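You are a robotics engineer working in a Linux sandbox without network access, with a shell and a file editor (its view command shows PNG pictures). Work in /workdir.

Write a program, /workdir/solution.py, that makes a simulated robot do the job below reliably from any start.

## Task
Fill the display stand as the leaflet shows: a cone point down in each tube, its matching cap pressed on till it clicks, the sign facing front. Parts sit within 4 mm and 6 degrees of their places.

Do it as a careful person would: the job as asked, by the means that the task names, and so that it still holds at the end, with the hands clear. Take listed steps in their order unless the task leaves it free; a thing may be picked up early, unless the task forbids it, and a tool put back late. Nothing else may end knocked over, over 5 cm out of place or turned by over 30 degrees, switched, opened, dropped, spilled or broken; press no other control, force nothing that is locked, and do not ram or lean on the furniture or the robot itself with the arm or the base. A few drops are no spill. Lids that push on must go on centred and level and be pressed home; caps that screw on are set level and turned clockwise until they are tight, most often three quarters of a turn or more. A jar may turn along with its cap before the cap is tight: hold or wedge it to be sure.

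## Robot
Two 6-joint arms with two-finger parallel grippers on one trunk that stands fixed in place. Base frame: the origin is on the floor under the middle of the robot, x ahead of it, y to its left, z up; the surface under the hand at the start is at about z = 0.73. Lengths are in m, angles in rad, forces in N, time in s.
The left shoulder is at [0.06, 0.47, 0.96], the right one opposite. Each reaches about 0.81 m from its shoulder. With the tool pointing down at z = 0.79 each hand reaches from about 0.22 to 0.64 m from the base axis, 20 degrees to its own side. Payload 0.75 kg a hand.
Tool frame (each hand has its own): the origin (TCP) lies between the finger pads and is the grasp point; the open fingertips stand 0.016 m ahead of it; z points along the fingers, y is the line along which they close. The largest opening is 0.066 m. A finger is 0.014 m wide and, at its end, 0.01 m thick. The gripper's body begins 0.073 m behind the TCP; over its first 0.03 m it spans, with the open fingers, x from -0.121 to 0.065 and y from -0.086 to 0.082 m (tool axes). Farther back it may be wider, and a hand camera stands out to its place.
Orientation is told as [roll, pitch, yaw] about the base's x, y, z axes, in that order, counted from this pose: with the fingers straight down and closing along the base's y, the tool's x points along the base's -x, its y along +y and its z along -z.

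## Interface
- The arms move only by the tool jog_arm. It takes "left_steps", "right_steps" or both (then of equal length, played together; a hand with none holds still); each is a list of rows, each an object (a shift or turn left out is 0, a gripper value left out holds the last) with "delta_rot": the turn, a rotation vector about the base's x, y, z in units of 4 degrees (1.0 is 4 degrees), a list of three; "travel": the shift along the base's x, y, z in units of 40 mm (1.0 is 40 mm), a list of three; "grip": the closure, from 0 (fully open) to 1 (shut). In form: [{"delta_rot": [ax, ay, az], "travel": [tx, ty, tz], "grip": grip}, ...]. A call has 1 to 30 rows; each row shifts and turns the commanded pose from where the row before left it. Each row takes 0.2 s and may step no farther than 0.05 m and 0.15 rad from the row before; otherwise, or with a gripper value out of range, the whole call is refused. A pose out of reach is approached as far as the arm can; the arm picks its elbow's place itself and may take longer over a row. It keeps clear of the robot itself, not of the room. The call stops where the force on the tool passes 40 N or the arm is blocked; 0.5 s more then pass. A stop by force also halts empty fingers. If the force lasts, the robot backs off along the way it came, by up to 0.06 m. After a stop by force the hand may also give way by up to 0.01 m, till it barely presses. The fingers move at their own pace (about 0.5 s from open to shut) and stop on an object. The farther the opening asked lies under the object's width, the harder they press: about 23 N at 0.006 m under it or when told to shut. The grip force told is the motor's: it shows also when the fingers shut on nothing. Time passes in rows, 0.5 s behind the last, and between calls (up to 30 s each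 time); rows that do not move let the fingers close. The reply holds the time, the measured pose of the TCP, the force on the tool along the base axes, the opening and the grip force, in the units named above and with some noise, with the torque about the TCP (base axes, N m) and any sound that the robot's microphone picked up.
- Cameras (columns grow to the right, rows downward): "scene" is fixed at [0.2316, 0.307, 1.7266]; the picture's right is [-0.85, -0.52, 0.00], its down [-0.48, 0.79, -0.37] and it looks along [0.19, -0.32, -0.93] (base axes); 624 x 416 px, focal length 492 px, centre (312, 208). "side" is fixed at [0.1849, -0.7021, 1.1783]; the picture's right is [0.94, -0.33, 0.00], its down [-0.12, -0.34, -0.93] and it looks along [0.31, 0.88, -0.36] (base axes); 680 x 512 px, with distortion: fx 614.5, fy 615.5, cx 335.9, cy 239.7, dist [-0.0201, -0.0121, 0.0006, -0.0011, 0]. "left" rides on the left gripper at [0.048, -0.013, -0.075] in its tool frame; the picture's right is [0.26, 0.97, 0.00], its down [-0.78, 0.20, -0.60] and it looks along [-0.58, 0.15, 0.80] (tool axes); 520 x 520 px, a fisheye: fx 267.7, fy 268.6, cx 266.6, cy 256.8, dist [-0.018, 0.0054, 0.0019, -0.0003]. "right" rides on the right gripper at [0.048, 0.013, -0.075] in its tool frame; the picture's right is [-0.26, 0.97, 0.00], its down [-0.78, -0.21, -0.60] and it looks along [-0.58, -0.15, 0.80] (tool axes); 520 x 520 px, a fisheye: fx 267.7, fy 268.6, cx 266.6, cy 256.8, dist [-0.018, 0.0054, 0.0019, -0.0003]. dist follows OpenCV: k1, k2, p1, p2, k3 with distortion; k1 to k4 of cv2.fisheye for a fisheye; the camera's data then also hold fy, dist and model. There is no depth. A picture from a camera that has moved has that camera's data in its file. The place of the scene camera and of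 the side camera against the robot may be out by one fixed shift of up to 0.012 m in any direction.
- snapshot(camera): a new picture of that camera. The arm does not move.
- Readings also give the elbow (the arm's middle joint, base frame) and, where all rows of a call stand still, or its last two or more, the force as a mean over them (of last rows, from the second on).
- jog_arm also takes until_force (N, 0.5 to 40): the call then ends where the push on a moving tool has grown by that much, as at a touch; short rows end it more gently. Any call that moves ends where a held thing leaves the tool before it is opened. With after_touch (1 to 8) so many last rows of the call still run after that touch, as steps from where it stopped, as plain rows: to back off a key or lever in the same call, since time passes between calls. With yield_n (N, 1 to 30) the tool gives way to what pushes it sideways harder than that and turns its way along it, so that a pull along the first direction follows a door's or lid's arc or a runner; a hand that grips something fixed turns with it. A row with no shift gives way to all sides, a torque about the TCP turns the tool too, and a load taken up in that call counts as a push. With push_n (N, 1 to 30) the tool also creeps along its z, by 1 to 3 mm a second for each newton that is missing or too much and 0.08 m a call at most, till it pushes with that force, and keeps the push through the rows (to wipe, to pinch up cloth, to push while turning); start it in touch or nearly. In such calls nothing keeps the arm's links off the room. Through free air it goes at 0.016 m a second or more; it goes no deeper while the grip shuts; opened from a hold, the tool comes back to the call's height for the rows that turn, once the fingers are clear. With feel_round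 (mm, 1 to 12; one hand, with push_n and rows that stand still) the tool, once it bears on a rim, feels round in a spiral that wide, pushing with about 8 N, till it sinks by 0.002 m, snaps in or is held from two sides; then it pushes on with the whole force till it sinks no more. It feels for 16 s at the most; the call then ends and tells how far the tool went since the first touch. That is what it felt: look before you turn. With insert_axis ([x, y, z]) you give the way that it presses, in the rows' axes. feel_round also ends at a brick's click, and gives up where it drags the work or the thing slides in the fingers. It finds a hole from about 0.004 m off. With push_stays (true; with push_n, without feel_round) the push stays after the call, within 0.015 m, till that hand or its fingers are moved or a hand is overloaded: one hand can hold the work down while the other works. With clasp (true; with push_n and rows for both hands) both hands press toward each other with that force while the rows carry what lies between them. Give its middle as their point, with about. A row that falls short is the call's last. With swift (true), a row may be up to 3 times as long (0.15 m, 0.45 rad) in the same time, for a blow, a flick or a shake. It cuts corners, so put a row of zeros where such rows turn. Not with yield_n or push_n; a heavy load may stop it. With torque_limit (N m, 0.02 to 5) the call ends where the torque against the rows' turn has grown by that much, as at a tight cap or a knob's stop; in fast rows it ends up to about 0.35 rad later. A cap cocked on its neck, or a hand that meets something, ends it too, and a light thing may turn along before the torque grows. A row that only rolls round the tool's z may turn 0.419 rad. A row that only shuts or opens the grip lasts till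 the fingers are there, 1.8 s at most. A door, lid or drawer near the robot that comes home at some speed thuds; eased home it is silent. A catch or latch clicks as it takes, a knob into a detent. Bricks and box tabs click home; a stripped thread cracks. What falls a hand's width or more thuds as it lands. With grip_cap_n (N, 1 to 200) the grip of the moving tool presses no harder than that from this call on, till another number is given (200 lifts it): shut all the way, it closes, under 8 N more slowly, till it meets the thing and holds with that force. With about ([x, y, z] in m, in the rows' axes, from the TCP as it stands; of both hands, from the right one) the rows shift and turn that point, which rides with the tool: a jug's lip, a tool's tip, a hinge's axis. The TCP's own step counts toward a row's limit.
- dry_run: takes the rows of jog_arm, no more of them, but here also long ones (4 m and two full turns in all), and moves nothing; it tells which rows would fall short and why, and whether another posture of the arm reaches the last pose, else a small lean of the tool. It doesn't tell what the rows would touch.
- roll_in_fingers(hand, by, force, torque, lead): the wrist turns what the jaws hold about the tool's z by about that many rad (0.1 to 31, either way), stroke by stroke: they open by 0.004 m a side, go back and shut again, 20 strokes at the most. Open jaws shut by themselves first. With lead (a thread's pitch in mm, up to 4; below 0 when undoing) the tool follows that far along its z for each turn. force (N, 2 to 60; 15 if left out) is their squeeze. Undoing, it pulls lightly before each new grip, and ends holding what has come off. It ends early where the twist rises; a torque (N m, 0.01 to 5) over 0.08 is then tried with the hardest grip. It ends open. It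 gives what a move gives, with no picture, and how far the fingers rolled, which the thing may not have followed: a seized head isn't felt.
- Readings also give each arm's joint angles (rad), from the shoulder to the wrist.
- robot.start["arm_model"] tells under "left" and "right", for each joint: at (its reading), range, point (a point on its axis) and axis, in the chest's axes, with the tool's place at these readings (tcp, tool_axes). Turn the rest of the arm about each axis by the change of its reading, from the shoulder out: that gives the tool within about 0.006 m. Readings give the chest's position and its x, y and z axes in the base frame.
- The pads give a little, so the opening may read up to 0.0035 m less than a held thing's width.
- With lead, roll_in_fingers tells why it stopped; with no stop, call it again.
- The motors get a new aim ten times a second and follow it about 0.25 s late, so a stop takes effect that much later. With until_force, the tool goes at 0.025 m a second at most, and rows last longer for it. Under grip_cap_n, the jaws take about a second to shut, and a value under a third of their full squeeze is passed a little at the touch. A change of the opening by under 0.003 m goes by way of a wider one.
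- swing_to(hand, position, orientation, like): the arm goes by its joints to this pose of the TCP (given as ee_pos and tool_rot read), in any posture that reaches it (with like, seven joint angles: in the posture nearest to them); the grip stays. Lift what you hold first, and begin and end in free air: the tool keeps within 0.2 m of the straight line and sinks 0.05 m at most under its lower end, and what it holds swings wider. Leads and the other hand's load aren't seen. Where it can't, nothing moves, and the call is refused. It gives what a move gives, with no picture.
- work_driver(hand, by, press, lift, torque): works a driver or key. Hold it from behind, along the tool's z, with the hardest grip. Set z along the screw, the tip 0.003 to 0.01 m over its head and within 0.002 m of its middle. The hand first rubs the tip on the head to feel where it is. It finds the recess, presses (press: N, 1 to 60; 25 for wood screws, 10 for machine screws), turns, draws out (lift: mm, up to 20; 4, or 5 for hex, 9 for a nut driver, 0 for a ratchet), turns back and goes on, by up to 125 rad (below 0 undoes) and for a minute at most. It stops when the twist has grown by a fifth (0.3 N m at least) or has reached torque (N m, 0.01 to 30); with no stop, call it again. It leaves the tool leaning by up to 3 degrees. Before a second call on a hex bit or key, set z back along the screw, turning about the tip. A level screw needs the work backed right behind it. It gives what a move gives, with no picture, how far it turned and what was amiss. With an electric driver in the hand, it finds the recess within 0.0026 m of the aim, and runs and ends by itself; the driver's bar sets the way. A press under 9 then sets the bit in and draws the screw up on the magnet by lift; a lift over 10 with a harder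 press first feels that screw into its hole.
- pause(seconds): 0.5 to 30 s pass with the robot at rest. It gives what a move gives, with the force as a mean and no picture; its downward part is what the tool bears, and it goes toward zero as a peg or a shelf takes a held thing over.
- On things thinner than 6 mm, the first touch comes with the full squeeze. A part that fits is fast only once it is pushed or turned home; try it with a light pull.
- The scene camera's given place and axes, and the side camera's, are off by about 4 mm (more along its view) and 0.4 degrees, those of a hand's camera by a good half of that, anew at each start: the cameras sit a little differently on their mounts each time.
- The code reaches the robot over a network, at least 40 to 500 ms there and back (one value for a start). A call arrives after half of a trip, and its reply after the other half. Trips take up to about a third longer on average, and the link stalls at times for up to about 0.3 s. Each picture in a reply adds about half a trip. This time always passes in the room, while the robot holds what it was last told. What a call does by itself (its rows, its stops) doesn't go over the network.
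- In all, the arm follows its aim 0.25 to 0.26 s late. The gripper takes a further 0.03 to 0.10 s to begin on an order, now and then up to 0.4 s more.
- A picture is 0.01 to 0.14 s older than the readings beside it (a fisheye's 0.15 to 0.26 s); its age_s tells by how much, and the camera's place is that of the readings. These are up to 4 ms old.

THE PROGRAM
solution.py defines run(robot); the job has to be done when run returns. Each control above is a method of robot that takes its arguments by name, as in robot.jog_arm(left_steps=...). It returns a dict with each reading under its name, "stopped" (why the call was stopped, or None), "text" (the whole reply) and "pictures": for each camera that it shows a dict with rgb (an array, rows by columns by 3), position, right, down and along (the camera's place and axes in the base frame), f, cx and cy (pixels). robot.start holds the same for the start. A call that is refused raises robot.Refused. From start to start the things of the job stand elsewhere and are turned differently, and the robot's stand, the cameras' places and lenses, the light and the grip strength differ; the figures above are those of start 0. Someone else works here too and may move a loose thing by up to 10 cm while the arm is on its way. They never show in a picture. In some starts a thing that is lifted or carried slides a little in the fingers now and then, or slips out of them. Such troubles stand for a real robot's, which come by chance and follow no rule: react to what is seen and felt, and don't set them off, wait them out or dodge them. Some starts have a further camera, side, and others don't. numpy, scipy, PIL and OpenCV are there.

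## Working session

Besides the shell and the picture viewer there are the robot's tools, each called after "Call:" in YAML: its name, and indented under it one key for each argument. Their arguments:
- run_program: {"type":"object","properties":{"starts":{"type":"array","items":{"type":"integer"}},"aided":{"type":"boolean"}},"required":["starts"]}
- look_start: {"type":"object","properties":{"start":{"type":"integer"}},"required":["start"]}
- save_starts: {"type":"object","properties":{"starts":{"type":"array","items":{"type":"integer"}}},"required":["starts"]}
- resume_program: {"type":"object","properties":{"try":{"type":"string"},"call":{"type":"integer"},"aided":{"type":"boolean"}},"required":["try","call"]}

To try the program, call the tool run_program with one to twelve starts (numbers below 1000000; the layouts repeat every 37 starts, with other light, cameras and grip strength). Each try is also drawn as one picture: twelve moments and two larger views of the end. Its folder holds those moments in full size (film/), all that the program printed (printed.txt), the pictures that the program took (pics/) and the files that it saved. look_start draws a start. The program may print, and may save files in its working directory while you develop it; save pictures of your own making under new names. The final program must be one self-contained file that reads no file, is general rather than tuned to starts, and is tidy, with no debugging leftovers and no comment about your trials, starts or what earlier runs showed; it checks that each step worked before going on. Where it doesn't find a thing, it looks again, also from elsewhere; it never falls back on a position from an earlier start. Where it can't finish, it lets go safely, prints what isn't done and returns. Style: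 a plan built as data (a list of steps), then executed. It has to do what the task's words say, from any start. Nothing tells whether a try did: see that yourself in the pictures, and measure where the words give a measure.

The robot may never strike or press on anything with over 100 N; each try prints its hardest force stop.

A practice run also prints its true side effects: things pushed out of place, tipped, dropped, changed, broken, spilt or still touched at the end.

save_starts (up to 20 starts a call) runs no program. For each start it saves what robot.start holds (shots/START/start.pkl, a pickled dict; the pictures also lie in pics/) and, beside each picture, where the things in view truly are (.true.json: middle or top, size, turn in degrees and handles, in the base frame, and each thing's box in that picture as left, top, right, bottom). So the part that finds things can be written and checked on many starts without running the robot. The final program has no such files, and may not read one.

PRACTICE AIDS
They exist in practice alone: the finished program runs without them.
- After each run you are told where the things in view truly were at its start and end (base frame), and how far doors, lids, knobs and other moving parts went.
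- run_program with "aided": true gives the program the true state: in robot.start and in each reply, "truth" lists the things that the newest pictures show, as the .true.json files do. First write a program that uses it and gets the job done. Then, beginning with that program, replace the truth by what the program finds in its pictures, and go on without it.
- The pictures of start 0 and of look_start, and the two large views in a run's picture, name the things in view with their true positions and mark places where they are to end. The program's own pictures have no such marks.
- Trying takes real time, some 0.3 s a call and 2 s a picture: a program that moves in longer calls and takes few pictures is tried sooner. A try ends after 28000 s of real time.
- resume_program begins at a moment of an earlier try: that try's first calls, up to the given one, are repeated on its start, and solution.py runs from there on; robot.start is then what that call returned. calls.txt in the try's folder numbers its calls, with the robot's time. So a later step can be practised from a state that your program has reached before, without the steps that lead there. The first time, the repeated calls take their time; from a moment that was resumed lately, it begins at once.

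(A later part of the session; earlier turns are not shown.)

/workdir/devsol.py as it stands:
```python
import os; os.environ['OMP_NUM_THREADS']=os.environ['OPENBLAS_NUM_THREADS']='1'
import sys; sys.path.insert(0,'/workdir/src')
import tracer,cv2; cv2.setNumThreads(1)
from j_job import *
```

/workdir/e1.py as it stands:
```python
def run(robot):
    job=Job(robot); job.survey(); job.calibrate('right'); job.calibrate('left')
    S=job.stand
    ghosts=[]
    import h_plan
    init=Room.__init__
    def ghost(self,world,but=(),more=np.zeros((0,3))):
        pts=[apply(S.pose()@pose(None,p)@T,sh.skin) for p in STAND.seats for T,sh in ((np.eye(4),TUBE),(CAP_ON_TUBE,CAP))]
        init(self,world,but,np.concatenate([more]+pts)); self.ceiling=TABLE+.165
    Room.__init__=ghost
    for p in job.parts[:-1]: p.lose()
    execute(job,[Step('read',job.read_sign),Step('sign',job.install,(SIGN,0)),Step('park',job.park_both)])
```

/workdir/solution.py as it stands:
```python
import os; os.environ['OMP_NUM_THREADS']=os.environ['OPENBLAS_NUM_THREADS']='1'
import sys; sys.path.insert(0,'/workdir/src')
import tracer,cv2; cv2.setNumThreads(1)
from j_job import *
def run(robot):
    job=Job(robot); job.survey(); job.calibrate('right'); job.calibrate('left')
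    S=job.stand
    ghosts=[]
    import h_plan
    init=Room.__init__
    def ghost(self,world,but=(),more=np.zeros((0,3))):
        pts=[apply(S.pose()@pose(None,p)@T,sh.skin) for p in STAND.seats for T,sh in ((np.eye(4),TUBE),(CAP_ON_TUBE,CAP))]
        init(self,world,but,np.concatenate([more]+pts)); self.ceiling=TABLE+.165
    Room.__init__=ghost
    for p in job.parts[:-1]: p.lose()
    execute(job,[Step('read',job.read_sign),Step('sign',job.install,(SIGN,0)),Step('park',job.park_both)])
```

```bash
cd /workdir && cat src/j_job.py src/tracer.py t40.py
```

```text
from i_cell import *  # DEV

# ---------------------------------------------------------- handling parts

HOLE_DEPTH, SLOT_DEPTH, SLOT_WIDTH = 0.0278, 0.01, 0.0042
CONE_IN_TUBE, CAP_ON_TUBE = pose(None, 0.004 * UP), pose(None, 0.108 * UP)
SIGN_IN_STAND = pose(None, [0, -0.049, 0.006])
SIGN_LEANS = ((0, 0.0), (0.2, 0.1), (0.5, 0.2), (1.0, 0.3), (2.0, 0.4), (4.0, 0.5))


@dataclass
class Carry:
    """A held part and the place, in another body's axes, that it is on its way to."""
    arm: Arm
    part: Body
    base: Body
    place: np.ndarray

    def aim(self, up=0.0, aside=0.0):
        """The tool pose that has the part this high over its place."""
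        return shifted(self.base.pose() @ self.place @ inv(self.part.local_pose()), up * UP + aside)

    def probes(self, lead):
        """Where to try a part at a mouth. A load pushes the hand aside, so it begins on the side that leads it in."""
        give = self.arm.give(self.part.foot)
        if self.part.shape is SIGN:
            along, across = self.base.pose()[:3, :2].T
            first = -lead * (give @ across) * across
            steps = [(0, 0), (0, -1), (1, 0), (-1, 0), (0, 1), (2, 0), (-2, 0)]
            return [first + 0.0018 * a * along + 0.001 * b * np.sign(give @ across) * across for a, b in steps]
        along = unit(give)
        steps = [(0, 0), (-1, 0), (0, 1), (0, -1), (1.5, 0)]
        return [-lead * give + 0.001 * (a * along + b * np.cross(UP, along)) for a, b in steps]

    def offset(self):
        return self.part.foot - (self.base.pose() @ self.place)[:3, 3]

    def height(self):
        return self.offset()[2]


class Job(Cell):
    def __init__(self, robot):
        super().__init__(robot)
        self.placed = {}

    def targets(self, base, places):
        return [(cost, base.pose() @ place) for cost, place in places]

    def fetch(self, shape, colour, base, places, but=()):
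        """Get a loose part of this kind into a hand that can bring it to one of some (cost, place) pairs on a base."""
        loose = [p for p in self.parts if p.shape is shape and p.colour == colour and p not in self.placed.values()]
        self.seek([self.stand])
        self.seek(loose, any)
        loose = [p for p in loose if isinstance(p.parent, Hand)] or [p for p in loose if p.known]
        cost, part, route = np.inf, None, None
        for plan in (plan_carry,) if shape is CAP else (plan_carry, plan_relay):
            for candidate in loose if cost > 4 else ():
                found = plan(Room(self.world, (candidate, *but)), candidate, self.targets(base, places), cost)
                if found[0] < cost:
                    (cost, route), part = found, candidate
        if part is None:
            raise Trouble("no part can be brought to its place")
        trace("note", text=f"fetch {part.name} cost {cost:.2f} " + " > ".join(f"{h.side} tilt {np.degrees(np.arccos(-G[2, 2])):.0f} at {(apply(G, PINCH) * 1000).round()}" for h, G in route))  # DEV
        for hand, G in route:
            if not isinstance(part.parent, Hand):
                self.take(self.arms[hand.side], part, G)
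            elif part.parent is not hand:
                self.hand_over(self.arms[hand.side], part, G)
        return part

    def take(self, arm, part, G):
        """Pick a part up by the grasp G, after looking at it from above."""
        grip, rack = GRIPS[part.shape], part.parent
        self.travel(arm, Room(self.world).raised(part.pose() @ G, hand_solid(grip.to_take)), opening=grip.to_take)
        self.spot(arm, part)
        if arm.hand.pose()[2, 3] > (part.pose() @ G)[2, 3] + 0.06:
            arm.move(shifted(part.pose() @ G, 0.03 * UP))
            self.spot(arm, part)
        T = part.pose() @ G
        arm.move(shifted(T, 0.022 * UP), T, step=[FAST, SLOW])
        arm.settle(T, 0.0015)
        self.shut_on(arm, part, G)
        if rack:
            self.world.loosen(rack, NUDGED)
        T = arm.hand.pose()
        arm.move(shifted(T, 0.03 * UP), Room(self.world).raised(T, self.hulls(arm)), step=[SLOW, FAST])
        self.feel(part)

    def spot(self, arm, part):
        """Make sure of the place of a part that is to be taken."""
        view = self.observe(arm, part.parent)
        if part.parent is not None:
            self.check(view, part, 0.55)
        elif not self.check(view, part, 0.7):
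            self.refind(view, part)

    def shut_on(self, arm, part, G):
        """Shut the jaws on a part: they centre it and set it square to them."""
        arm.jaws(0, GRIPS[part.shape].force)
        if not -0.004 < arm.hand.opening - part.shape.width(G) < 0.002:
            arm.jaws(GRIPS[part.shape].to_take)
            raise Trouble(f"the jaws have missed the {part.name}")
        pinch = apply(inv(arm.hand.pose()) @ part.pose() @ G, PINCH)
        local = shifted(inv(G), (pinch - PINCH) * [1, 0, 1])
        hold(arm.hand, part, local if part.shape is SIGN else spun(local, np.arctan2(-G[0, 1], G[1, 1])), PINCHED)

    def feel(self, part):
        """The jaws' opening must still be the part's width."""
        if part.parent.opening < max(part.shape.width(inv(part.local_pose())) - 0.005, 0.001):
            part.lose()
            raise Trouble(f"the {part.name} has slipped out of the hand")

    def watch(self, part, focus=None):
        """Feel and see how a held part lies in the fingers; returns the view."""
        self.feel(part)
        view = self.observe(self.arms[part.parent.side], focus)
        track(view, part)
        return view

    def hand_over(self, taker, part, G):
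        """Pass a held part to the other hand, in the air between the arms."""
        giver, grip = self.other(taker), GRIPS[part.shape]
        self.watch(part)
        _, T, G = plan_meeting(part.shape, giver.hand, inv(part.local_pose()), taker.hand, G, margin=0.0)
        if G is None:
            raise Trouble("the hands can't meet")
        self.travel(giver, T @ inv(part.local_pose()))
        self.watch(part)
        self.cross(taker, approach(taker.hand, part.pose() @ G)[0], opening=FULL_OPENING)
        leaver = taker
        try:
            for stage in (1, 2):
                if not track(taker.look(), part):
                    raise Trouble(f"the {part.name} is not seen in the other hand")
                taker.move(approach(taker.hand, part.pose() @ G)[stage], step=SLOW, opening=grip.to_take)
            self.shut_on(taker, part, G)
            leaver = giver
        finally:
            leaver.jaws(grip.to_take)
            leaver.move(backed(leaver.hand.pose(), 0.07), step=2 * SLOW)
        self.park(giver)

    def bring(self, part, base, places, but=()):
        """Carry a held part over the best of some (cost, place) pairs on a base, as it now lies in the fingers."""
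        arm = self.arms[part.parent.side]
        for _ in range(3):
            room, local = Room(self.world, but), part.local_pose()
            _, index, spin = plan_placing(room, arm.hand, part.shape, inv(local), self.targets(base, places), margin=0.0)
            if index is None:
                break
            carry = Carry(arm, part, base, spun(places[index][1], spin))
            self.travel(arm, room.raised(carry.aim(), self.hulls(arm)))
            self.line_up(carry)
            if extent(gap(inv(local), inv(part.local_pose())) * [1, 1, 1, 0.2, 0.2, 0.2]) < 0.004:
                return carry
        raise Trouble(f"the {part.name} has slid in the fingers")

    def line_up(self, carry):
        """Measure the held part and what it goes into."""
        view = self.watch(carry.part, self.stand)
        if carry.base is not self.stand:
            self.check(view, carry.base, 0.6)

    def enter(self, carry, mouth, inside, lead):
        """Lower a part past a mouth, which lies this high over its place; try beside it where it catches on the rim."""
        arm = carry.arm
        for aside in carry.probes(lead):
            arm.move(carry.aim(mouth + 0.012, aside))
            self.line_up(carry)
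            arm.move(carry.aim(mouth + 0.004, aside), carry.aim(mouth - 0.002, aside), carry.aim(inside), step=CREEP, touching=True)
            trace("note", text=f"{carry.part.name} entered {(carry.offset() * 1000).round(1)} mouth {mouth * 1000:.1f} inside {inside * 1000:.1f} aside {(aside * 1000).round(1)}")  # DEV
            self.feel(carry.part)
            if carry.height() < (mouth + inside) / 2:
                return
        raise Trouble(f"the {carry.part.name} catches on the rim")

    def let_go(self, carry, seat, place):
        """Open the jaws, draw back and note the part in its place."""
        arm, part = carry.arm, carry.part
        arm.jaws(GRIPS[part.shape].to_let_go)
        part.put(carry.base, place, SEATED)
        self.placed[part.shape, seat] = part
        self.world.loosen(self.stand, NUDGED)
        arm.move(shifted(arm.hand.pose(), 0.035 * UP), step=SLOW)

    def confirm(self, shape, seat):
        """See that a part is in its place, first from where the nearer hand is."""
        part = self.placed[shape, seat]
        arm = min(self.arms.values(), key=lambda arm: np.linalg.norm(arm.hand.pose()[:3, 3] - part.top))
        if self.check(self.observe(arm, self.stand), part, 0.55):
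            return
        for turn in (0.0, 0.6, -0.6):
            view = self.view_of(arm, part.top, 0.1, turn, 0.5, focus=self.stand)
            if view and self.check(view, part, 0.55):
                return
        self.placed.pop((shape, seat)).lose()
        raise Trouble(f"the {part.name} is not in its place")

    def set_tube(self, seat):
        place = pose(None, STAND.seats[seat])
        carry = self.bring(self.fetch(TUBE, None, self.stand, [(0, place)]), self.stand, [(0, place)])
        self.enter(carry, HOLE_DEPTH, HOLE_DEPTH - 0.011, lead=0.0015)
        carry.arm.move(carry.aim(), step=SLOW, touching=True)
        trace("note", text=f"tube down {(carry.offset() * 1000).round(1)}")  # DEV
        self.let_go(carry, seat, place)

    def set_cone(self, seat):
        tube = self.placed[TUBE, seat]
        places = [(20 * more, pose(None, (0.036 + more) * UP)) for more in (0, 0.012, 0.024, 0.036)]
        carry = self.bring(self.fetch(CONE, self.colours[seat], tube, places), tube, places)
        mouth = TUBE.height - carry.place[2, 3]
        self.enter(carry, mouth, mouth - 0.016, lead=0.0)
        self.line_up(carry)
        trace("note", text=f"cone seen {(carry.offset() * 1000).round(1)}")  # DEV
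        if np.linalg.norm(carry.offset()[:2]) > TUBE.r_top or carry.height() > mouth - 0.006:
            raise Trouble("the cone has missed the tube")
        carry.arm.move(carry.aim(), step=2 * SLOW, touching=True)
        trace("note", text=f"cone down {(carry.offset() * 1000).round(1)}")  # DEV
        self.let_go(carry, seat, CONE_IN_TUBE)

    def set_cap(self, seat):
        tube, places = self.placed[TUBE, seat], [(0, CAP_ON_TUBE)]
        but = (tube, self.placed[CONE, seat])
        carry = self.bring(self.fetch(CAP, self.colours[seat], tube, places, but), tube, places, but)
        self.enter(carry, TUBE.height - CAP_ON_TUBE[2, 3], 0.002, lead=0.001)
        arm, force, clicked = carry.arm, 0, False
        while force < 25 and not clicked:
            arm.press(carry.aim(), tube.top, force + np.array([1.5, 3.5, 5]))
            force, clicked = force + 5, "snap" in str(arm.reply.get("heard"))
            trace("note", text=f"press {force}: {(gap(carry.aim(), arm.hand.pose()) * 1000).round(1)} {arm.reply.get('heard')}")  # DEV
        arm.press(arm.hand.pose(), tube.top, [force / 2, 0, -2])
        if not clicked:
            raise Trouble("the cap has not clicked")
        self.let_go(carry, seat, CAP_ON_TUBE)

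    def set_sign(self, seat):
        """The hand leans forward, away from the tubes: the sign's foot goes into the slot aslant, and is then set upright."""
        places = [(cost, SIGN_IN_STAND @ pose(rot([lean, 0, 0]), 0.037 * UP) @ pose(None, -0.033 * UP)) for cost, lean in SIGN_LEANS]
        upright = self.bring(self.fetch(SIGN, None, self.stand, places), self.stand, places)
        arm, sign, lean = upright.arm, upright.part, rotvec(upright.place[:3, :3])[0]
        thickness = sign.shape.width(np.eye(4))
        wedged = SLOT_DEPTH - 0.0015 - (SLOT_WIDTH - thickness * np.cos(lean)) / np.tan(max(lean, 0.15))
        aslant = Carry(arm, sign, self.stand, SIGN_IN_STAND @ pose(rot([lean, 0, 0]), [0, 0.001 * lean, wedged]))
        self.enter(aslant, SLOT_DEPTH - wedged, 0.0, lead=0.002)
        T = inv(self.stand.pose()) @ upright.aim()
        sign.put(self.stand, aslant.place, SEATED)
        for _ in range(4):
            arm.jaws(thickness + 0.002 + 0.011 * np.tan(lean))
            arm.move(self.stand.pose() @ T, step=CREEP / 2)
            arm.jaws(GRIPS[SIGN].to_let_go)
            self.world.loosen(self.stand, NUDGED)
            arm.move(shifted(arm.hand.pose(), 0.03 * UP), step=CREEP)
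            error = self.measure_sign(self.observe(arm, self.stand), sign)
            trace("note", text=f"sign lean {lean:.2f} error {(error * 1000).round(1)}")  # DEV
            if np.abs(error[3:5]).max() < 0.06:
                self.placed[SIGN, seat] = sign
                return
            over = self.stand.pose() @ shifted(T, [0, -0.037 * error[3], 0])
            arm.move(shifted(over, 0.02 * UP), over, step=CREEP)
            if abs(error[4]) > 0.06:
                arm.jaws(0, force=3)
                arm.move(self.stand.pose() @ shifted(T, [0.005 * np.sign(error[4]), 0, 0]), step=CREEP / 2, touching=True)
        raise Trouble("the sign won't stand upright")

    def measure_sign(self, view, sign):
        """How far the sign lies from its place: it may lean in the slot, or rest on one of its ends."""
        world, best = self.world, None
        for lean, slope in itertools.product((0, 0.15, -0.15), (0, 0.11, -0.11)):
            local = SIGN_IN_STAND @ pose(rot([lean, slope, 0]), [-0.02 * slope, 0.004 * lean, 0.045 * abs(slope)])
            sign.put(self.stand, local, [0.001 + 0.02 * abs(slope), 0.0004, 0.0005, 0.04, 0.01, 0.005])
            sighting = world.sight(view, sign)
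            score = sighting.score - 0.5 * sighting.surprise ** 2 - 30 * abs(slope)
            if best is None or score > best[0]:
                best = score, local, sighting
        _, sign.local, sighting = best
        trace("sight", name="sign in slot", sighting=sighting, slot=sign.slot)  # DEV
        if sighting.share < 0.6:
            sign.lose()
            raise Trouble("the sign is not in its slot")
        world.accept(sighting)
        return gap(SIGN_IN_STAND, sign.local_pose())

    def install(self, shape, seat):
        """Bring a part of this kind to a seat of the stand, and see that it is there."""
        if (shape, seat) not in self.placed:
            {TUBE: self.set_tube, CONE: self.set_cone, CAP: self.set_cap, SIGN: self.set_sign}[shape](seat)
        self.confirm(shape, seat)

    def seat_order(self, side):
        """The lower tier before the upper, each from the far end, so that the hand passes over the least."""
        far = np.linalg.norm(apply(self.stand.pose(), STAND.seats) - SHOULDER[side], axis=1)
        return sorted(range(len(far)), key=lambda seat: (STAND.seats[seat, 2], -far[seat]))

    def recover(self):
        for arm in self.arms.values():
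            self.rise(arm)


# ---------------------------------------------------------------- the plan

@dataclass
class Step:
    label: str
    action: object
    args: tuple = ()


def opening_steps(job):
    return [Step("find the things and read the leaflet", job.survey)] + [
        Step(f"learn the {side} arm's errors", job.calibrate, (side,)) for side in ("right", "left")]


def filling_steps(job):
    colours = job.colours
    return ([Step(f"stand a tube in hole {k + 1}", job.install, (TUBE, k)) for k in job.seat_order("left")]
            + [Step("tell the cones' colours", job.sort_cones)]
            + [Step(f"put a {colours[k]} cone in tube {k + 1}", job.install, (CONE, k)) for k in job.seat_order("right")]
            + [Step(f"press a {colours[k]} cap on tube {k + 1}", job.install, (CAP, k)) for k in job.seat_order("left")]
            + [Step("tell the sign's front", job.read_sign), Step("stand the sign in its slot", job.install, (SIGN, 0)), Step("take the hands clear", job.park_both)])


def execute(job, steps):
    for step in steps:
        trace("note", text="== " + step.label)  # DEV
        for _ in range(4):
            try:
                step.action(*step.args)
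                break
            except Trouble as trouble:
                print(f"{step.label}: {trouble}")
                trace("note", text=f"TROUBLE {trouble}")  # DEV
                job.recover()
        else:
            return False
    return True


def run(robot):
    job = Job(robot)
    if execute(job, opening_steps(job)) and execute(job, filling_steps(job)):
        print("done")
import pickle,copy,numpy as np,cv2,os,builtins
N=[0]; OUT=[None]; T0=[0]
def log(t):
    if OUT[0] is None: OUT[0]=open('log.txt','w',buffering=1)
    OUT[0].write(t+'\n')
def r1(v): return ' '.join('%.1f'%x for x in v)
def trace(kind,**d):
    arm=d.pop('arm',None)
    if arm is not None:
        T0[0]=arm.reply.get('t')
        d.update(side=arm.side,q=arm.hand.q.copy(),opening=arm.hand.opening,T=arm.hand.pose(),t=arm.reply.get('t'),trim=arm.trim.copy(),way=arm.way.copy(),command=arm.command.copy())
        if kind=='jog':
            d['reply']={k:v for k,v in arm.reply.items() if k not in('pictures',)}
            if arm.reply.get('heard') or arm.reply['stopped']: log('   heard %s stopped %s'%(arm.reply.get('heard'),arm.reply['stopped']))
            if 'grip' in d['rows'][-1] and len(d['rows'])==1: log('   jaws %.1f F %.1f'%(1000*arm.hand.opening,arm.squeeze))
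    if kind=='move': log('   move %s t%.0f miss %s%s w%.1f'%(arm.side[0],T0[0],r1(d['miss'][:3]*1000),' T' if d['touching'] else '',1000*arm.hand.opening))
    if kind in('look','room'):
        if kind=='room': v=d.pop('view'); p=v.picture; W=v.world; d['slot']=v.slot
        else: p=d.pop('picture'); W=arm.world
        d['world']=pickle.dumps(W); d['n']=N[0]; log('  look %d %s'%(N[0],d.get('side','room'))); N[0]+=1
        d['pic']=copy.copy(p); d['pic'].rgb=None; d['png']=cv2.imencode('.png',p.rgb)[1]
    if kind=='sight':
        s=d['sighting']; log('    %s %.2f/%d s%.1f x %s'%(d['name'],s.share,len(s.hits),s.surprise,r1(s.x[d['slot']]*1000))); return
    if kind=='find': log('    find %s %.2f*%.2f/%d at %s'%(d['name'],d['score'],d['share'],d['n'],d['T'][:2,3].round(3))); return
    if kind=='note': log(d['text']+' (t%.0f)'%T0[0])
    d['kind']=kind
    with open('trace.pkl','ab') as f: pickle.dump(d,f)
builtins.trace=trace
def read(path):
    L=[]
    with open(path+'/trace.pkl','rb') as f:
        while True:
            try: L.append(pickle.load(f))
            except (EOFError,pickle.UnpicklingError): return L
def view(e):
    import e_world,d_shapes
    W=pickle.loads(e['world']); p=e['pic']; p.rgb=cv2.imdecode(e['png'],1)
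    return W,(e_world.HandView(W.hands[e['side']],p) if e['kind']=='look' else e_world.View(W,p,e['slot']))
_view=view
def view(e):
    W,V=_view(e)
    for b in W.things:
        if not hasattr(b,'pivot'): b.pivot=np.zeros(3); b.not_at=[]
        if not hasattr(b,'last_seen'): b.last_seen=None
    return W,V
from exp import *
import builtins; builtins.trace=lambda *a,**k:None
def desc(route): return ' > '.join('%s t%d x%d s%d'%(h.side[0],round(np.degrees(np.arctan2(G[0,2]*G[1,1],-G[2,2]))),round(1000*apply(G,PINCH)[0]),G[1,1]) for h,G in route) if route else 'X'
LE=((0,0),(.2,6),(.5,12),(1,18),(2,24))
def sim(s):
    W=World(); B=build(W,s); S=B['stand']; t0=time.time()
    for k,t in enumerate(B['tubes']):
        t.put(S,pose(None,STAND.seats[k]),np.zeros(6)); mk(W,'cap',CAP,t,pose(None,[0,0,.108]),np.zeros(6))
    for b in B['cones']+B['caps']: b.lose()
    sign=B['sign']; room=Room(W,(sign,)); tg=[(c,S.pose()@pose(rot([np.radians(l),0,0]),[0,-.049,.045+l*.0001])@pose(None,[0,0,-.036])) for c,l in LE]
    L=lambda r: LE[plan_placing(room,r[-1][0],SIGN,r[-1][1],tg)[1]][1] if r else ''
    c,r=plan_carry(room,sign,tg); o='%2d %4d direct %.1f %s L%s'%(s,np.degrees(yaw_of(S.pose())),c,desc(r),L(r))
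    if c>3.5:
        c,r=plan_relay(room,sign,tg); o+=' | relay %.1f %s L%s'%(c,desc(r),L(r))
    return o+' %.0fs'%(time.time()-t0)
if __name__=='__main__':
    from multiprocessing import Pool
    for o in Pool(2).imap(sim,eval(sys.argv[1])): print(o)
```

```bash
cd /workdir && cat exp.py && cat show.py && cat dump.py && cat devsol.py e1.py > solution.py
```

```text
import sys; sys.path.insert(0,'/workdir'); sys.path.insert(0,'/workdir/src')
from dev import *
import tracer
from h_plan import *
from truth import truth
def layout(robot):
    T=robot.start['truth']; T=T['things'] if isinstance(T,dict) else T
    c=[t for t in T if 'sign' in t['name']][0]['centre']
    return min(range(37),key=lambda s:np.linalg.norm(np.array([t for t in truth(s) if 'sign' in t['name']][0]['centre'])-c))
def mk(W,name,shape,parent,local,doubt,colour=None):
    b=Body(W,name,shape,colour); b.put(parent,local,doubt); return b
FREE=np.array([.01,.01,0,0,0,.05])
def build(W,s):
    T=truth(s); B={}
    for name,key,shape in (('stand','stand',STAND),('tube rack','tube',TUBE_RACK),('cone rack','cone',CONE_RACK),('holder','sign',SIGN_HOLDER)):
        t=[t for t in T if key in t['name']]; B[name]=mk(W,name,shape,None,flat_pose(*np.mean([u['centre'][:2] for u in t],0),np.radians(t[0]['yaw']),TABLE),FREE*.3)
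    B['tubes']=[mk(W,'tube',TUBE,B['tube rack'],pose(None,p),[.0004,.0004,1e-5,.006,.006,1e-5]) for p in TUBE_RACK.seats]
    B['cones']=[mk(W,'cone',CONE,B['cone rack'],pose(None,p),[.0004,.0004,1e-5,.01,.01,1e-5]) for p in CONE_RACK.seats]
    B['sign']=mk(W,'sign',SIGN,B['holder'],pose(None,SIGN_HOLDER.seats[0]),[.001,.0004,1e-5,.01,1e-5,.005])
    B['caps']=[mk(W,'cap',CAP,None,flat_pose(*t['centre'][:2],0,TABLE),[.003,.003,1e-5,1e-5,1e-5,1e-5],t['name']) for t in T if 'cap' in t['name']]
    return B
import sys
from exp import *
import tracer
def show(run,ns,box=(0,0,520,520),scale=1,cols=3,over=None,gam=.8):
    Lg=[e for e in tracer.read(glob.glob(f'runs/{run}')[0]) if e['kind'] in('look','room')]; ims=[]
    for n in ns:
        W,V=tracer.view(Lg[n]); pts=np.zeros((0,2))
        if over:
            C=V.camera()
            for b in W.bodies:
                if b.name in over:
                    T=b.pose(); o=b.shape.outline(apply(inv(T),C[:3,3])); pts=np.r_[pts,V.picture.project(C,apply(T,o[:,0]))]
        im=draw(V.picture,pts=pts,scale=scale,box=box,gam=gam); cv2.putText(im,str(n),(5,20),0,.7,(0,255,255),2); ims.append(im)
    mont(ims,'v/m.png',cols)
if __name__=='__main__':
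    a=sys.argv; show(a[1],eval(a[2]),**eval('dict(%s)'%(a[3] if len(a)>3 else '')))
import sys
from exp import *
L=tracer.read('runs/'+sys.argv[1]); a,b=float(sys.argv[2]),float(sys.argv[3])
for e in L:
    if e['kind']=='jog' and a<=e['t']<=b:
        r=e['reply']; h=e['side']; extra=[l for l in r['text'].split('\n') if not l.startswith(('left','right','t:','chest'))]
        print(e['t'],h[0],len(e['rows']),e['options'],'T',e['T'][:3,3].round(4),'cmd',e['command'][:3,3].round(3),'q',e['q'].round(2),r[h+'_force'],r[h+'_grip_width'],r['stopped'] or '',*extra)
```

Call:
run_program:
  starts: [15,21,14,0,10,13]

```text
start 15: the program ran to its end; ended at 177 s after 55 calls; force stops 0; side effects: none; picture: runs/018_start15/film.png
truly, at the start (base frame, m): display stand middle [0.461, 0.043, 0.758], turned 163.0 degrees; clear tube middle [0.59, 0.34, 0.795], turned -103.0 degrees; brown cone middle [0.592, -0.103, 0.792], turned -82.0 degrees; clear tube middle [0.58, 0.295, 0.795], turned -103.0 degrees; white cone middle [0.503, -0.116, 0.792], turned -82.0 degrees; clear tube middle [0.57, 0.25, 0.795], turned -103.0 degrees; pink cone middle [0.547, -0.109, 0.792], turned -82.0 degrees; clear tube middle [0.635, 0.33, 0.795], turned -103.0 degrees; brown cone middle [0.597, -0.141, 0.792], turned -82.0 degrees; clear tube middle [0.625, 0.285, 0.795], turned -103.0 degrees; white cone middle [0.508, -0.153, 0.792], turned -82.0 degrees; clear tube middle [0.615, 0.24, 0.795], turned -103.0 degrees; pink cone middle [0.553, -0.147, 0.792], turned -82.0 degrees; sign middle [0.382, -0.182, 0.757], turned -55.0 degrees; brown cap middle [0.39, 0.165, 0.738], turned -88.0 degrees; white cap middle [0.468, 0.366, 0.738], turned -76.0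 degrees
truly, at the end (base frame, m): display stand middle [0.461, 0.043, 0.758], turned 163.0 degrees; clear tube middle [0.59, 0.34, 0.795], turned -103.0 degrees; brown cone middle [0.592, -0.103, 0.792], turned -82.0 degrees; clear tube middle [0.58, 0.295, 0.795], turned -103.0 degrees; white cone middle [0.503, -0.116, 0.792], turned -82.0 degrees; clear tube middle [0.57, 0.25, 0.795], turned -103.0 degrees; pink cone middle [0.547, -0.109, 0.792], turned -82.0 degrees; clear tube middle [0.635, 0.33, 0.795], turned -103.0 degrees; brown cone middle [0.597, -0.141, 0.792], turned -82.0 degrees; clear tube middle [0.625, 0.285, 0.795], turned -103.0 degrees; white cone middle [0.508, -0.153, 0.792], turned -82.0 degrees; clear tube middle [0.615, 0.24, 0.795], turned -103.0 degrees; pink cone middle [0.553, -0.147, 0.792], turned -82.0 degrees; sign middle [0.476, 0.089, 0.757], turned 163.0 degrees; brown cap middle [0.39, 0.165, 0.738], turned -88.0 degrees; white cap middle [0.468, 0.366, 0.738], turned -76.0 degrees

start 21: the program crashed; ended at 196 s after 88 calls; force stops 0; side effects: display sign is still touched; picture: runs/018_start21/film.png
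truly, at the start (base frame, m): display stand middle [0.504, 0.029, 0.758], turned 89.0 degrees; clear tube middle [0.564, 0.294, 0.795], turned -104.0 degrees; brown cone middle [0.411, -0.151, 0.792], turned -111.0 degrees; clear tube middle [0.553, 0.249, 0.795], turned -104.0 degrees; white cone middle [0.327, -0.119, 0.792], turned -111.0 degrees; clear tube middle [0.542, 0.205, 0.795], turned -104.0 degrees; pink cone middle [0.369, -0.135, 0.792], turned -111.0 degrees; clear tube middle [0.609, 0.283, 0.795], turned -104.0 degrees; brown cone middle [0.397, -0.187, 0.792], turned -111.0 degrees; clear tube middle [0.598, 0.238, 0.795], turned -104.0 degrees; white cone middle [0.313, -0.154, 0.792], turned -111.0 degrees; clear tube middle [0.587, 0.194, 0.795], turned -104.0 degrees; pink cone middle [0.355, -0.17, 0.792], turned -111.0 degrees; sign middle [0.523, -0.241, 0.757], turned -108.0 degrees; brown cap middle [0.327, 0.173, 0.738], turned -128.0 degrees; white cap middle [0.467, 0.229, 0.738], turned -98.0 degrees
truly, at the end (base frame, m): display stand middle [0.504, 0.029, 0.758], turned 89.0 degrees; clear tube middle [0.564, 0.294, 0.795], turned -104.0 degrees; brown cone middle [0.411, -0.151, 0.792], turned -111.0 degrees; clear tube middle [0.553, 0.249, 0.795], turned -104.0 degrees; white cone middle [0.327, -0.119, 0.792], turned -111.0 degrees; clear tube middle [0.542, 0.205, 0.795], turned -104.0 degrees; pink cone middle [0.369, -0.135, 0.792], turned -111.0 degrees; clear tube middle [0.609, 0.283, 0.795], turned -104.0 degrees; brown cone middle [0.397, -0.187, 0.792], turned -111.0 degrees; clear tube middle [0.598, 0.238, 0.795], turned -104.0 degrees; white cone middle [0.313, -0.154, 0.792], turned -111.0 degrees; clear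 tube middle [0.586, 0.194, 0.795], turned -103.0 degrees; pink cone middle [0.355, -0.17, 0.792], turned -111.0 degrees; sign middle [0.553, 0.026, 0.779], turned 89.0 degrees; brown cap middle [0.327, 0.173, 0.738], turned -128.0 degrees; white cap middle [0.467, 0.229, 0.738], turned -98.0 degrees
one, CAP: self.set_cap, SIGN: self.set_sign}[shape](seat)
    ~~~~~~~~~~~~~~~~~~~~~~~~~~~~~~~~~~~~~~~~~~~~~~~~~~~~~~~~~~~~~~~~~~~~~~~~~~~~~~~~~~~~~~~~~^^^^^^
  File "/workdir/src/j_job.py", line 245, in set_sign
    self.enter(aslant, SLOT_DEPTH - wedged, 0.0, lead=0.002)
    ~~~~~~~~~~^^^^^^^^^^^^^^^^^^^^^^^^^^^^^^^^^^^^^^^^^^^^^^
  File "/workdir/src/j_job.py", line 170, in enter
    self.line_up(carry)
    ~~~~~~~~~~~~^^^^^^^
  File "/workdir/src/j_job.py", line 161, in line_up
    view = self.watch(carry.part, self.stand)
  File "/workdir/src/j_job.py", line 117, in watch
    view = self.observe(self.arms[part.parent.side], focus)
  File "/workdir/src/i_cell.py", line 89, in observe
    self.refind(view, block)
    ~~~~~~~~~~~^^^^^^^^^^^^^
  File "/workdir/src/i_cell.py", line 98, in refind
    raise Trouble(f"the {body.name} is not where it was")
g_arm.Trouble: the stand is not where it was

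During handling of the above exception, another exception occurred:

Traceback (most recent call last):
  File "solution.py", line 16, in run
    execute(job,[Step('read',job.read_sign),Step('sign',job.install,(SIGN,0)),Step('park',job.park_both)])
    ~~~~~~~^^^^^^^^^^^^^^^^^^^^^^^^^^^^^^^^^^^^^^^^^^^^^^^^^^^^^^^^^^^^^^^^^^^^^^^^^^^^^^^^^^^^^^^^^^^^^^^
  File "/workdir/src/j_job.py", line 333, in execute
    job.recover()
    ~~~~~~~~~~~^^
  File "/workdir/src/j_job.py", line 297, in recover
    self.rise(arm)
    ~~~~~~~~~^^^^^
  File "/workdir/src/i_cell.py", line 44, in rise
    high = Room(self.world).raised(T, self.hulls(arm))
           ~~~~^^^^^^^^^^^^
  File "solution.py", line 12, in ghost
    pts=[apply(S.pose()@pose(None,p)@T,sh.skin) for p in STAND.seats for T,sh in ((np.eye(4),TUBE),(CAP_ON_TUBE,CAP))]
               ~~~~~~^^
  File "/workdir/src/e_world.py", line 39, in pose
    return self.local_pose(x) if self.parent is None else self.parent.pose(x) @ self.local_pose(x)
           ~~~~~~~~~~~~~~~^^^
  File "/workdir/src/e_world.py", line 36, in local_pose
    return self.local @ pose(R, error[:3] + self.pivot - R @ self.pivot)
           ~~~~~~~~~~~^~~~~~~~~~~~~~~~~~~~~~~~~~~~~~~~~~~~~~~~~~~~~~~~~~
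ValueError: matmul: Input operand 0 does not have enough dimensions (has 0, gufunc core with signature (n?,k),(k,m?)->(n?,m?) requires 1)

start 14: the program ran to its end; ended at 346 s after 149 calls; force stops 0; side effects: display sign is still touched; picture: runs/018_start14/film.png
truly, at the start (base frame, m): display stand middle [0.549, 0.034, 0.758], turned 50.0 degrees; clear tube middle [0.639, 0.354, 0.795], turned -109.0 degrees; brown cone middle [0.526, -0.114, 0.792], turned -83.0 degrees; clear tube middle [0.624, 0.311, 0.795], turned -109.0 degrees; white cone middle [0.437, -0.126, 0.792], turned -83.0 degrees; clear tube middle [0.609, 0.267, 0.795], turned -109.0 degrees; pink cone middle [0.481, -0.12, 0.792], turned -83.0 degrees; clear tube middle [0.682, 0.339, 0.795], turned -109.0 degrees; brown cone middle [0.531, -0.152, 0.792], turned -83.0 degrees; clear tube middle [0.667, 0.296, 0.795], turned -109.0 degrees; white cone middle [0.442, -0.164, 0.792], turned -83.0 degrees; clear tube middle [0.652, 0.252, 0.795], turned -109.0 degrees; pink cone middle [0.486, -0.158, 0.792], turned -83.0 degrees; sign middle [0.524, -0.289, 0.757], turned -111.0 degrees; brown cap middle [0.449, 0.199, 0.738], turned -110.0 degrees; white cap middle [0.528, 0.328, 0.738], turned -101.0 degrees
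truly, at the end (base frame, m): display stand middle [0.549, 0.034, 0.758], turned 50.0 degrees; clear tube middle [0.639, 0.354, 0.795], turned -109.0 degrees; brown cone middle [0.523, -0.116, 0.793], turned -84.0 degrees; clear tube middle [0.624, 0.311, 0.795], turned -109.0 degrees; white cone middle [0.437, -0.126, 0.792], turned -83.0 degrees; clear tube middle [0.609, 0.267, 0.795], turned -109.0 degrees; pink cone middle [0.481, -0.121, 0.792], turned -83.0 degrees; clear tube middle [0.682, 0.339, 0.795], turned -109.0 degrees; brown cone middle [0.531, -0.153, 0.792], turned -83.0 degrees; clear tube middle [0.667, 0.296, 0.795], turned -109.0 degrees; white cone middle [0.441, -0.164, 0.792], turned -83.0 degrees; clear tube middle [0.652, 0.252, 0.795], turned -109.0 degrees; pink cone middle [0.486, -0.158, 0.792], turned -83.0 degrees; sign middle [0.595, 0.003, 0.918], turned 49.0 degrees; brown cap middle [0.449, 0.199, 0.738], turned -110.0 degrees; white cap middle [0.528, 0.328, 0.738], turned -101.0 degrees
sign: the sign catches on the rim
sign: the sign catches on the rim
sign: the sign catches on the rim
sign: the sign catches on the rim

start 0: the program ran to its end; ended at 152 s after 57 calls; force stops 0; side effects: none; picture: runs/018_start0/film.png
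truly, at the start (base frame, m): display stand middle [0.431, 0.054, 0.758], turned -172.0 degrees; clear tube middle [0.58, 0.376, 0.795], turned -113.0 degrees; brown cone middle [0.45, -0.069, 0.792], turned -61.0 degrees; clear tube middle [0.562, 0.334, 0.795], turned -113.0 degrees; white cone middle [0.371, -0.112, 0.792], turned -61.0 degrees; clear tube middle [0.545, 0.291, 0.795], turned -113.0 degrees; pink cone middle [0.411, -0.09, 0.792], turned -61.0 degrees; clear tube middle [0.622, 0.358, 0.795], turned -113.0 degrees; brown cone middle [0.468, -0.102, 0.792], turned -61.0 degrees; clear tube middle [0.605, 0.316, 0.795], turned -113.0 degrees; white cone middle [0.389, -0.145, 0.792], turned -61.0 degrees; clear tube middle [0.587, 0.273, 0.795], turned -113.0 degrees; pink cone middle [0.429, -0.124, 0.792], turned -61.0 degrees; sign middle [0.624, -0.186, 0.757], turned -123.0 degrees; brown cap middle [0.483, 0.157, 0.738], turned 143.0 degrees; white cap middle [0.47, 0.37, 0.738], turned -109.0 degrees
truly, at the end (base frame, m): display stand middle [0.431, 0.054, 0.758], turned -172.0 degrees; clear tube middle [0.58, 0.376, 0.795], turned -113.0 degrees; brown cone middle [0.45, -0.069, 0.792], turned -61.0 degrees; clear tube middle [0.562, 0.334, 0.795], turned -113.0 degrees; white cone middle [0.371, -0.112, 0.792], turned -61.0 degrees; clear tube middle [0.545, 0.291, 0.795], turned -113.0 degrees; pink cone middle [0.411, -0.09, 0.792], turned -61.0 degrees; clear tube middle [0.622, 0.358, 0.795], turned -113.0 degrees; brown cone middle [0.468, -0.102, 0.792], turned -61.0 degrees; clear tube middle [0.605, 0.316, 0.795], turned -113.0 degrees; white cone middle [0.389, -0.145, 0.792], turned -61.0 degrees; clear tube middle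 [0.587, 0.273, 0.795], turned -113.0 degrees; pink cone middle [0.429, -0.124, 0.792], turned -61.0 degrees; sign middle [0.425, 0.102, 0.757], turned -172.0 degrees; brown cap middle [0.483, 0.157, 0.738], turned 143.0 degrees; white cap middle [0.47, 0.37, 0.738], turned -109.0 degrees

start 10: the program ran to its end; ended at 282 s after 124 calls; force stops 0; side effects: display sign is still touched; picture: runs/018_start10/film.png
truly, at the start (base frame, m): display stand middle [0.365, 0.074, 0.758], turned -3.0 degrees; clear tube middle [0.5, 0.149, 0.795], turned -94.0 degrees; brown cone middle [0.421, -0.072, 0.792], turned -78.0 degrees; clear tube middle [0.497, 0.103, 0.795], turned -94.0 degrees; white cone middle [0.333, -0.09, 0.792], turned -78.0 degrees; clear tube middle [0.494, 0.057, 0.795], turned -94.0 degrees; pink cone middle [0.377, -0.081, 0.792], turned -78.0 degrees; clear tube middle [0.546, 0.146, 0.795], turned -94.0 degrees; brown cone middle [0.429, -0.109, 0.792], turned -78.0 degrees; clear tube middle [0.543, 0.1, 0.795], turned -94.0 degrees; white cone middle [0.341, -0.128, 0.792], turned -78.0 degrees; clear tube middle [0.54, 0.054, 0.795], turned -94.0 degrees; pink cone middle [0.385, -0.118, 0.792], turned -78.0 degrees; sign middle [0.503, -0.299, 0.757], turned -75.0 degrees; brown cap middle [0.236, 0.057, 0.738], turned -88.0 degrees; white cap middle [0.415, 0.257, 0.738], turned -78.0 degrees
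truly, at the end (base frame, m): display stand middle [0.365, 0.074, 0.758], turned -3.0 degrees; clear tube middle [0.5, 0.149, 0.795], turned -94.0 degrees; brown cone middle [0.419, -0.069, 0.792], turned -70.0 degrees; clear tube middle [0.497, 0.103, 0.795], turned -94.0 degrees; white cone middle [0.332, -0.091, 0.792], turned -76.0 degrees; clear tube middle [0.494, 0.057, 0.795], turned -94.0 degrees; pink cone middle [0.373, -0.082, 0.793], turned -68.0 degrees; clear tube middle [0.546, 0.146, 0.795], turned -94.0 degrees; brown cone middle [0.428, -0.106, 0.792], turned -76.0 degrees; clear tube middle [0.543, 0.1, 0.795], turned -94.0 degrees; white cone middle [0.341, -0.128, 0.792], turned -76.0 degrees; clear tube middle [0.54, 0.054, 0.795], turned -94.0 degrees; pink cone middle [0.385, -0.117, 0.792], turned -76.0 degrees; sign middle [0.364, 0.024, 0.916], turned -3.0 degrees; brown cap middle [0.236, 0.057, 0.738], turned -88.0 degrees; white cap middle [0.415, 0.257, 0.738], turned -78.0 degrees
sign: the sign catches on the rim
sign: the sign catches on the rim
sign: the sign catches on the rim
sign: the sign catches on the rim

start 13: the program ran to its end; ended at 71 s after 20 calls; force stops 0; side effects: none; picture: runs/018_start13/film.png
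truly, at the start (base frame, m): display stand middle [0.556, 0.018, 0.758], turned -178.0 degrees; clear tube middle [0.504, 0.265, 0.795], turned -94.0 degrees; brown cone middle [0.42, -0.097, 0.792], turned -116.0 degrees; clear tube middle [0.501, 0.219, 0.795], turned -94.0 degrees; white cone middle [0.339, -0.057, 0.792], turned -116.0 degrees; clear tube middle [0.497, 0.174, 0.795], turned -94.0 degrees; pink cone middle [0.379, -0.077, 0.792], turned -116.0 degrees; clear tube middle [0.55, 0.262, 0.795], turned -94.0 degrees; brown cone middle [0.403, -0.131, 0.792], turned -116.0 degrees; clear tube middle [0.547, 0.216, 0.795], turned -94.0 degrees; white cone middle [0.322, -0.092, 0.792], turned -116.0 degrees; clear tube middle [0.543, 0.17, 0.795], turned -94.0 degrees; pink cone middle [0.362, -0.111, 0.792], turned -116.0 degrees; sign middle [0.56, -0.216, 0.757], turned -104.0 degrees; brown cap middle [0.298, 0.073, 0.738], turned -96.0 degrees; white cap middle [0.293, 0.277, 0.738], turned 14.0 degrees
truly, at the end (base frame, m): display stand middle [0.556, 0.018, 0.758], turned -178.0 degrees; clear tube middle [0.504, 0.265, 0.795], turned -94.0 degrees; brown cone middle [0.42, -0.097, 0.792], turned -116.0 degrees; clear tube middle [0.501, 0.219, 0.795], turned -94.0 degrees; white cone middle [0.339, -0.057, 0.792], turned -116.0 degrees; clear tube middle [0.497, 0.174, 0.795], turned -94.0 degrees; pink cone middle [0.379, -0.077, 0.792], turned -116.0 degrees; clear tube middle [0.55, 0.262, 0.795], turned -94.0 degrees; brown cone middle [0.403, -0.131, 0.792], turned -116.0 degrees; clear tube middle [0.547, 0.216, 0.795], turned -94.0 degrees; white cone middle [0.322, -0.092, 0.792], turned -116.0 degrees; clear tube middle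 [0.543, 0.17, 0.795], turned -94.0 degrees; pink cone middle [0.362, -0.111, 0.792], turned -116.0 degrees; sign middle [0.56, -0.216, 0.757], turned -104.0 degrees; brown cap middle [0.298, 0.073, 0.738], turned -96.0 degrees; white cap middle [0.293, 0.277, 0.738], turned 14.0 degrees
sign: no part can be brought to its place
sign: no part can be brought to its place
sign: no part can be brought to its place
sign: no part can be brought to its place
```

```bash
cd /workdir && for s in 15 0 21 14 10; do echo "=== $s"; grep -E "print|fetch|entered|TROUBLE|sign lean|SLID" runs/018_start$s/log.txt | head -24; done; tail -30 runs/018_start21/log.txt
```

```text
=== 15
print -1.0 0.330 (t72)
fetch sign cost 5.90 right tilt 70 at [-38.   0.  36.] > left tilt 5 at [38.  0. 36.] (t72)
sign entered [-0.3 -0.1  1.5] mouth 4.9 inside 0.0 aside [0.3 1.  0. ] (t157)
sign lean 0.40 error [-0.4  0.1  0.3 -7.4  2.   0.3] (t166)
=== 0
print 1.0 0.419 (t65)
fetch sign cost 6.05 right tilt 55 at [38.  0. 36.] > left tilt 0 at [-38.   0.  36.] (t65)
sign entered [1.4 0.5 0.3] mouth 5.8 inside 0.0 aside [-0.2  1.4  0. ] (t136)
sign lean 0.30 error [-1.   0.3  0.  -0.1 -1.2 -1.5] (t144)
=== 21
print 1.0 0.373 (t64)
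fetch sign cost 5.16 right tilt 0 at [-38.   0.  36.] > left tilt 55 at [38.  0. 36.] (t64)
sign entered [10.5 -3.2 22.3] mouth 9.5 inside 0.0 aside [-0.2  0.  -0. ] (t131)
sign entered [10.2 -4.9 22.4] mouth 9.5 inside 0.0 aside [-1.2  0.  -0. ] (t135)
    SLID [ -0.  -0.  -1.   2. -15.  -3.] sign 0.98/49 s0.2 x 0.0 -0.0 -0.0 1.3 2.4 -0.0
sign entered [ 9.3 -3.6 20.6] mouth 9.5 inside 0.0 aside [-0.1  1.8  0. ] (t140)
sign entered [10.  -4.1 19.4] mouth 9.5 inside 0.0 aside [-0.2 -1.8 -0. ] (t145)
sign entered [11.1 -3.4 21. ] mouth 9.5 inside 0.0 aside [ 0.8 -0.   0. ] (t150)
sign entered [10.6 -2.4 21.2] mouth 9.5 inside 0.0 aside [-0.1  3.6  0. ] (t155)
sign entered [10.4 -3.6 20.2] mouth 9.5 inside 0.0 aside [-0.2 -3.6 -0. ] (t160)
TROUBLE the sign catches on the rim (t160)
fetch sign cost 1.94 left tilt 55 at [38.  0. 35.] (t163)
sign entered [ 8.5 -4.  20.5] mouth 9.5 inside 0.0 aside [-0.2  0.  -0. ] (t171)
sign entered [10.  -5.  21.1] mouth 9.5 inside 0.0 aside [-1.2  0.  -0. ] (t176)
sign entered [ 9.5 -2.5 20.7] mouth 9.5 inside 0.0 aside [-0.1  1.8  0. ] (t180)
sign entered [ 9.3 -3.9 20. ] mouth 9.5 inside 0.0 aside [-0.2 -1.8 -0. ] (t185)
sign entered [ 8.9 -3.5 20.6] mouth 9.5 inside 0.0 aside [ 0.8 -0.   0. ] (t190)
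sign entered [ 9.6 -3.  21.3] mouth 9.5 inside 0.0 aside [-0.1  3.6  0. ] (t194)
TROUBLE the stand is not where it was (t196)
=== 14
print 1.0 0.392 (t70)
fetch sign cost 6.77 right tilt 0 at [-38.   0.  36.] > left tilt 55 at [38.  0. 36.] > right tilt 40 at [-38.   0.  36.] (t70)
sign entered [ 4.9  5.9 16.7] mouth 7.7 inside 0.0 aside [ 0.1 -0.1  0. ] (t174)
sign entered [ 5.5  5.6 17.4] mouth 7.7 inside 0.0 aside [ 0.8 -0.7  0. ] (t179)
sign entered [ 4.5  5.9 15.7] mouth 7.7 inside 0.0 aside [ 1.2  1.3 -0. ] (t184)
sign entered [ 6.1  3.9 17.5] mouth 7.7 inside 0.0 aside [-1.1 -1.4  0. ] (t189)
sign entered [ 4.3  5.2 17.2] mouth 7.7 inside 0.0 aside [-0.7  0.6 -0. ] (t194)
sign entered [ 4.1  4.  12.8] mouth 7.7 inside 0.0 aside [ 2.4  2.7 -0. ] (t200)
sign entered [ 4.4  4.8 18.3] mouth 7.7 inside 0.0 aside [-2.3 -2.8  0. ] (t206)
TROUBLE the sign catches on the rim (t206)
fetch sign cost 2.18 right tilt 42 at [-38.   0.  33.] (t209)
sign entered [ 7.4  3.5 19.6] mouth 7.7 inside 0.0 aside [ 0. -0.  0.] (t218)
sign entered [ 7.4  3.7 19.9] mouth 7.7 inside 0.0 aside [ 0.8 -0.7  0. ] (t223)
sign entered [ 5.1  5.9 19.7] mouth 7.7 inside 0.0 aside [ 1.2  1.4 -0. ] (t229)
sign entered [ 5.3  4.3 21.1] mouth 7.7 inside 0.0 aside [-1.2 -1.4  0. ] (t234)
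sign entered [ 4.9  4.8 19.6] mouth 7.7 inside 0.0 aside [-0.7  0.6 -0. ] (t240)
sign entered [ 7.7  4.8 18.2] mouth 7.7 inside 0.0 aside [ 2.4  2.7 -0. ] (t245)
sign entered [ 7.   2.9 19.2] mouth 7.7 inside 0.0 aside [-2.3 -2.7  0. ] (t251)
TROUBLE the sign catches on the rim (t251)
fetch sign cost 2.25 right tilt 43 at [-38.   0.  33.] (t254)
sign entered [ 6.3  5.  20.9] mouth 7.7 inside 0.0 aside [-0.  0. -0.] (t264)
sign entered [ 7.3  3.9 20.7] mouth 7.7 inside 0.0 aside [-0.8  0.7 -0. ] (t269)
sign entered [ 6.9  4.5 19.6] mouth 7.7 inside 0.0 aside [ 1.2  1.4 -0. ] (t275)
sign entered [ 6.4  6.  19.5] mouth 7.7 inside 0.0 aside [-1.2 -1.4  0. ] (t280)
=== 10
print -1.0 0.396 (t69)
fetch sign cost 3.32 right tilt 0 at [38.  0. 36.] (t69)
sign entered [ 5.4  5.  16.5] mouth 5.8 inside 0.0 aside [-0.1 -1.1 -0. ] (t107)
sign entered [ 5.1  5.8 17. ] mouth 5.8 inside 0.0 aside [-0.1 -2.1 -0. ] (t113)
sign entered [ 3.   2.2 14.5] mouth 5.8 inside 0.0 aside [ 1.7 -1.2 -0. ] (t119)
sign entered [ 4.   5.1 15.1] mouth 5.8 inside 0.0 aside [-1.8 -1.1  0. ] (t124)
sign entered [ 3.5  2.9 14.4] mouth 5.8 inside 0.0 aside [-0.  -0.1 -0. ] (t130)
sign entered [ 6.   3.7 14.5] mouth 5.8 inside 0.0 aside [ 3.5 -1.3 -0. ] (t135)
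sign entered [ 2.2  3.5 14.3] mouth 5.8 inside 0.0 aside [-3.6 -1.   0. ] (t141)
TROUBLE the sign catches on the rim (t141)
fetch sign cost 2.29 right tilt 3 at [39.  0. 36.] (t144)
sign entered [ 5.5  5.3 18.1] mouth 5.8 inside 0.0 aside [-0.1 -1.1 -0. ] (t153)
sign entered [ 6.3  4.8 17.8] mouth 5.8 inside 0.0 aside [-0.1 -2.1 -0. ] (t159)
sign entered [ 5.5  3.  17.2] mouth 5.8 inside 0.0 aside [ 1.7 -1.2 -0. ] (t165)
sign entered [ 6.7  5.5 17.6] mouth 5.8 inside 0.0 aside [-1.9 -1.1 -0. ] (t170)
sign entered [ 4.9  4.1 16.7] mouth 5.8 inside 0.0 aside [-0.  -0.1 -0. ] (t176)
sign entered [ 7.4  4.2 16.8] mouth 5.8 inside 0.0 aside [ 3.5 -1.3 -0. ] (t181)
sign entered [ 6.2  5.2 17.2] mouth 5.8 inside 0.0 aside [-3.6 -1.  -0. ] (t187)
TROUBLE the sign catches on the rim (t187)
fetch sign cost 2.24 right tilt 3 at [39.  0. 36.] (t190)
sign entered [ 7.2  6.1 16.7] mouth 5.8 inside 0.0 aside [-0.1 -1.2 -0. ] (t199)
sign entered [ 5.8  5.6 16.4] mouth 5.8 inside 0.0 aside [-0.1 -2.2 -0. ] (t204)
sign entered [ 3.   2.5 13.7] mouth 5.8 inside 0.0 aside [ 1.7 -1.2 -0. ] (t210)
sign entered [ 5.2  4.5 14.4] mouth 5.8 inside 0.0 aside [-1.9 -1.1 -0. ] (t216)
sign entered [ 9.5 -2.5 20.7] mouth 9.5 inside 0.0 aside [-0.1  1.8  0. ] (t180)
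   move l t182 miss 0.7 0.3 -1.4 w1.8
  look 26 left
    stand 0.71/305 s1.9 x 11.4 2.3 -0.0 -0.0 -0.0 -5.3
    tube rack 0.00/0 s0.0 x 13.8 3.0 0.0 0.0 0.0 26.9
    sign 0.96/50 s0.2 x -0.5 -0.0 -0.2 0.0 -8.5 0.0
   move l t185 miss 7.3 -2.9 20.3 T w1.8
sign entered [ 9.3 -3.9 20. ] mouth 9.5 inside 0.0 aside [-0.2 -1.8 -0. ] (t185)
   move l t186 miss 0.4 0.1 -0.6 w1.8
  look 27 left
    stand 0.72/306 s1.5 x 11.5 2.3 -0.0 -0.0 -0.0 -5.4
    tube rack 0.00/0 s0.0 x 13.8 3.0 0.0 0.0 0.0 26.9
    sign 0.92/50 s0.2 x -0.5 -0.0 -0.2 0.2 -8.1 0.0
   move l t190 miss 7.0 -2.2 20.8 T w1.8
sign entered [ 8.9 -3.5 20.6] mouth 9.5 inside 0.0 aside [ 0.8 -0.   0. ] (t190)
   move l t191 miss -0.7 -0.4 0.8 w1.8
  look 28 left
    stand 0.74/315 s1.5 x 11.5 2.3 -0.0 -0.0 -0.0 -5.4
    tube rack 0.00/0 s0.0 x 13.9 3.0 0.0 0.0 0.0 26.9
    sign 0.98/50 s0.2 x -0.5 -0.0 -0.2 0.3 -8.8 0.0
   move l t194 miss 7.6 -1.5 21.2 T w1.8
sign entered [ 9.6 -3.  21.3] mouth 9.5 inside 0.0 aside [-0.1  3.6  0. ] (t194)
   move l t196 miss -0.1 0.7 -0.7 w1.8
  look 29 left
    stand 0.69/303 s4.1 x 11.7 2.3 -0.0 -0.0 -0.0 -5.7
    stand 0.69/302 s1.6 x 11.4 3.0 -0.0 -0.0 -0.0 -2.6
    find stand 0.21*0.47/194 at [0.525 0.039]
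    find stand 0.21*0.19/186 at [0.515 0.059]
    find stand 0.21*0.69/301 at [0.49  0.054]
TROUBLE the stand is not where it was (t196)
```

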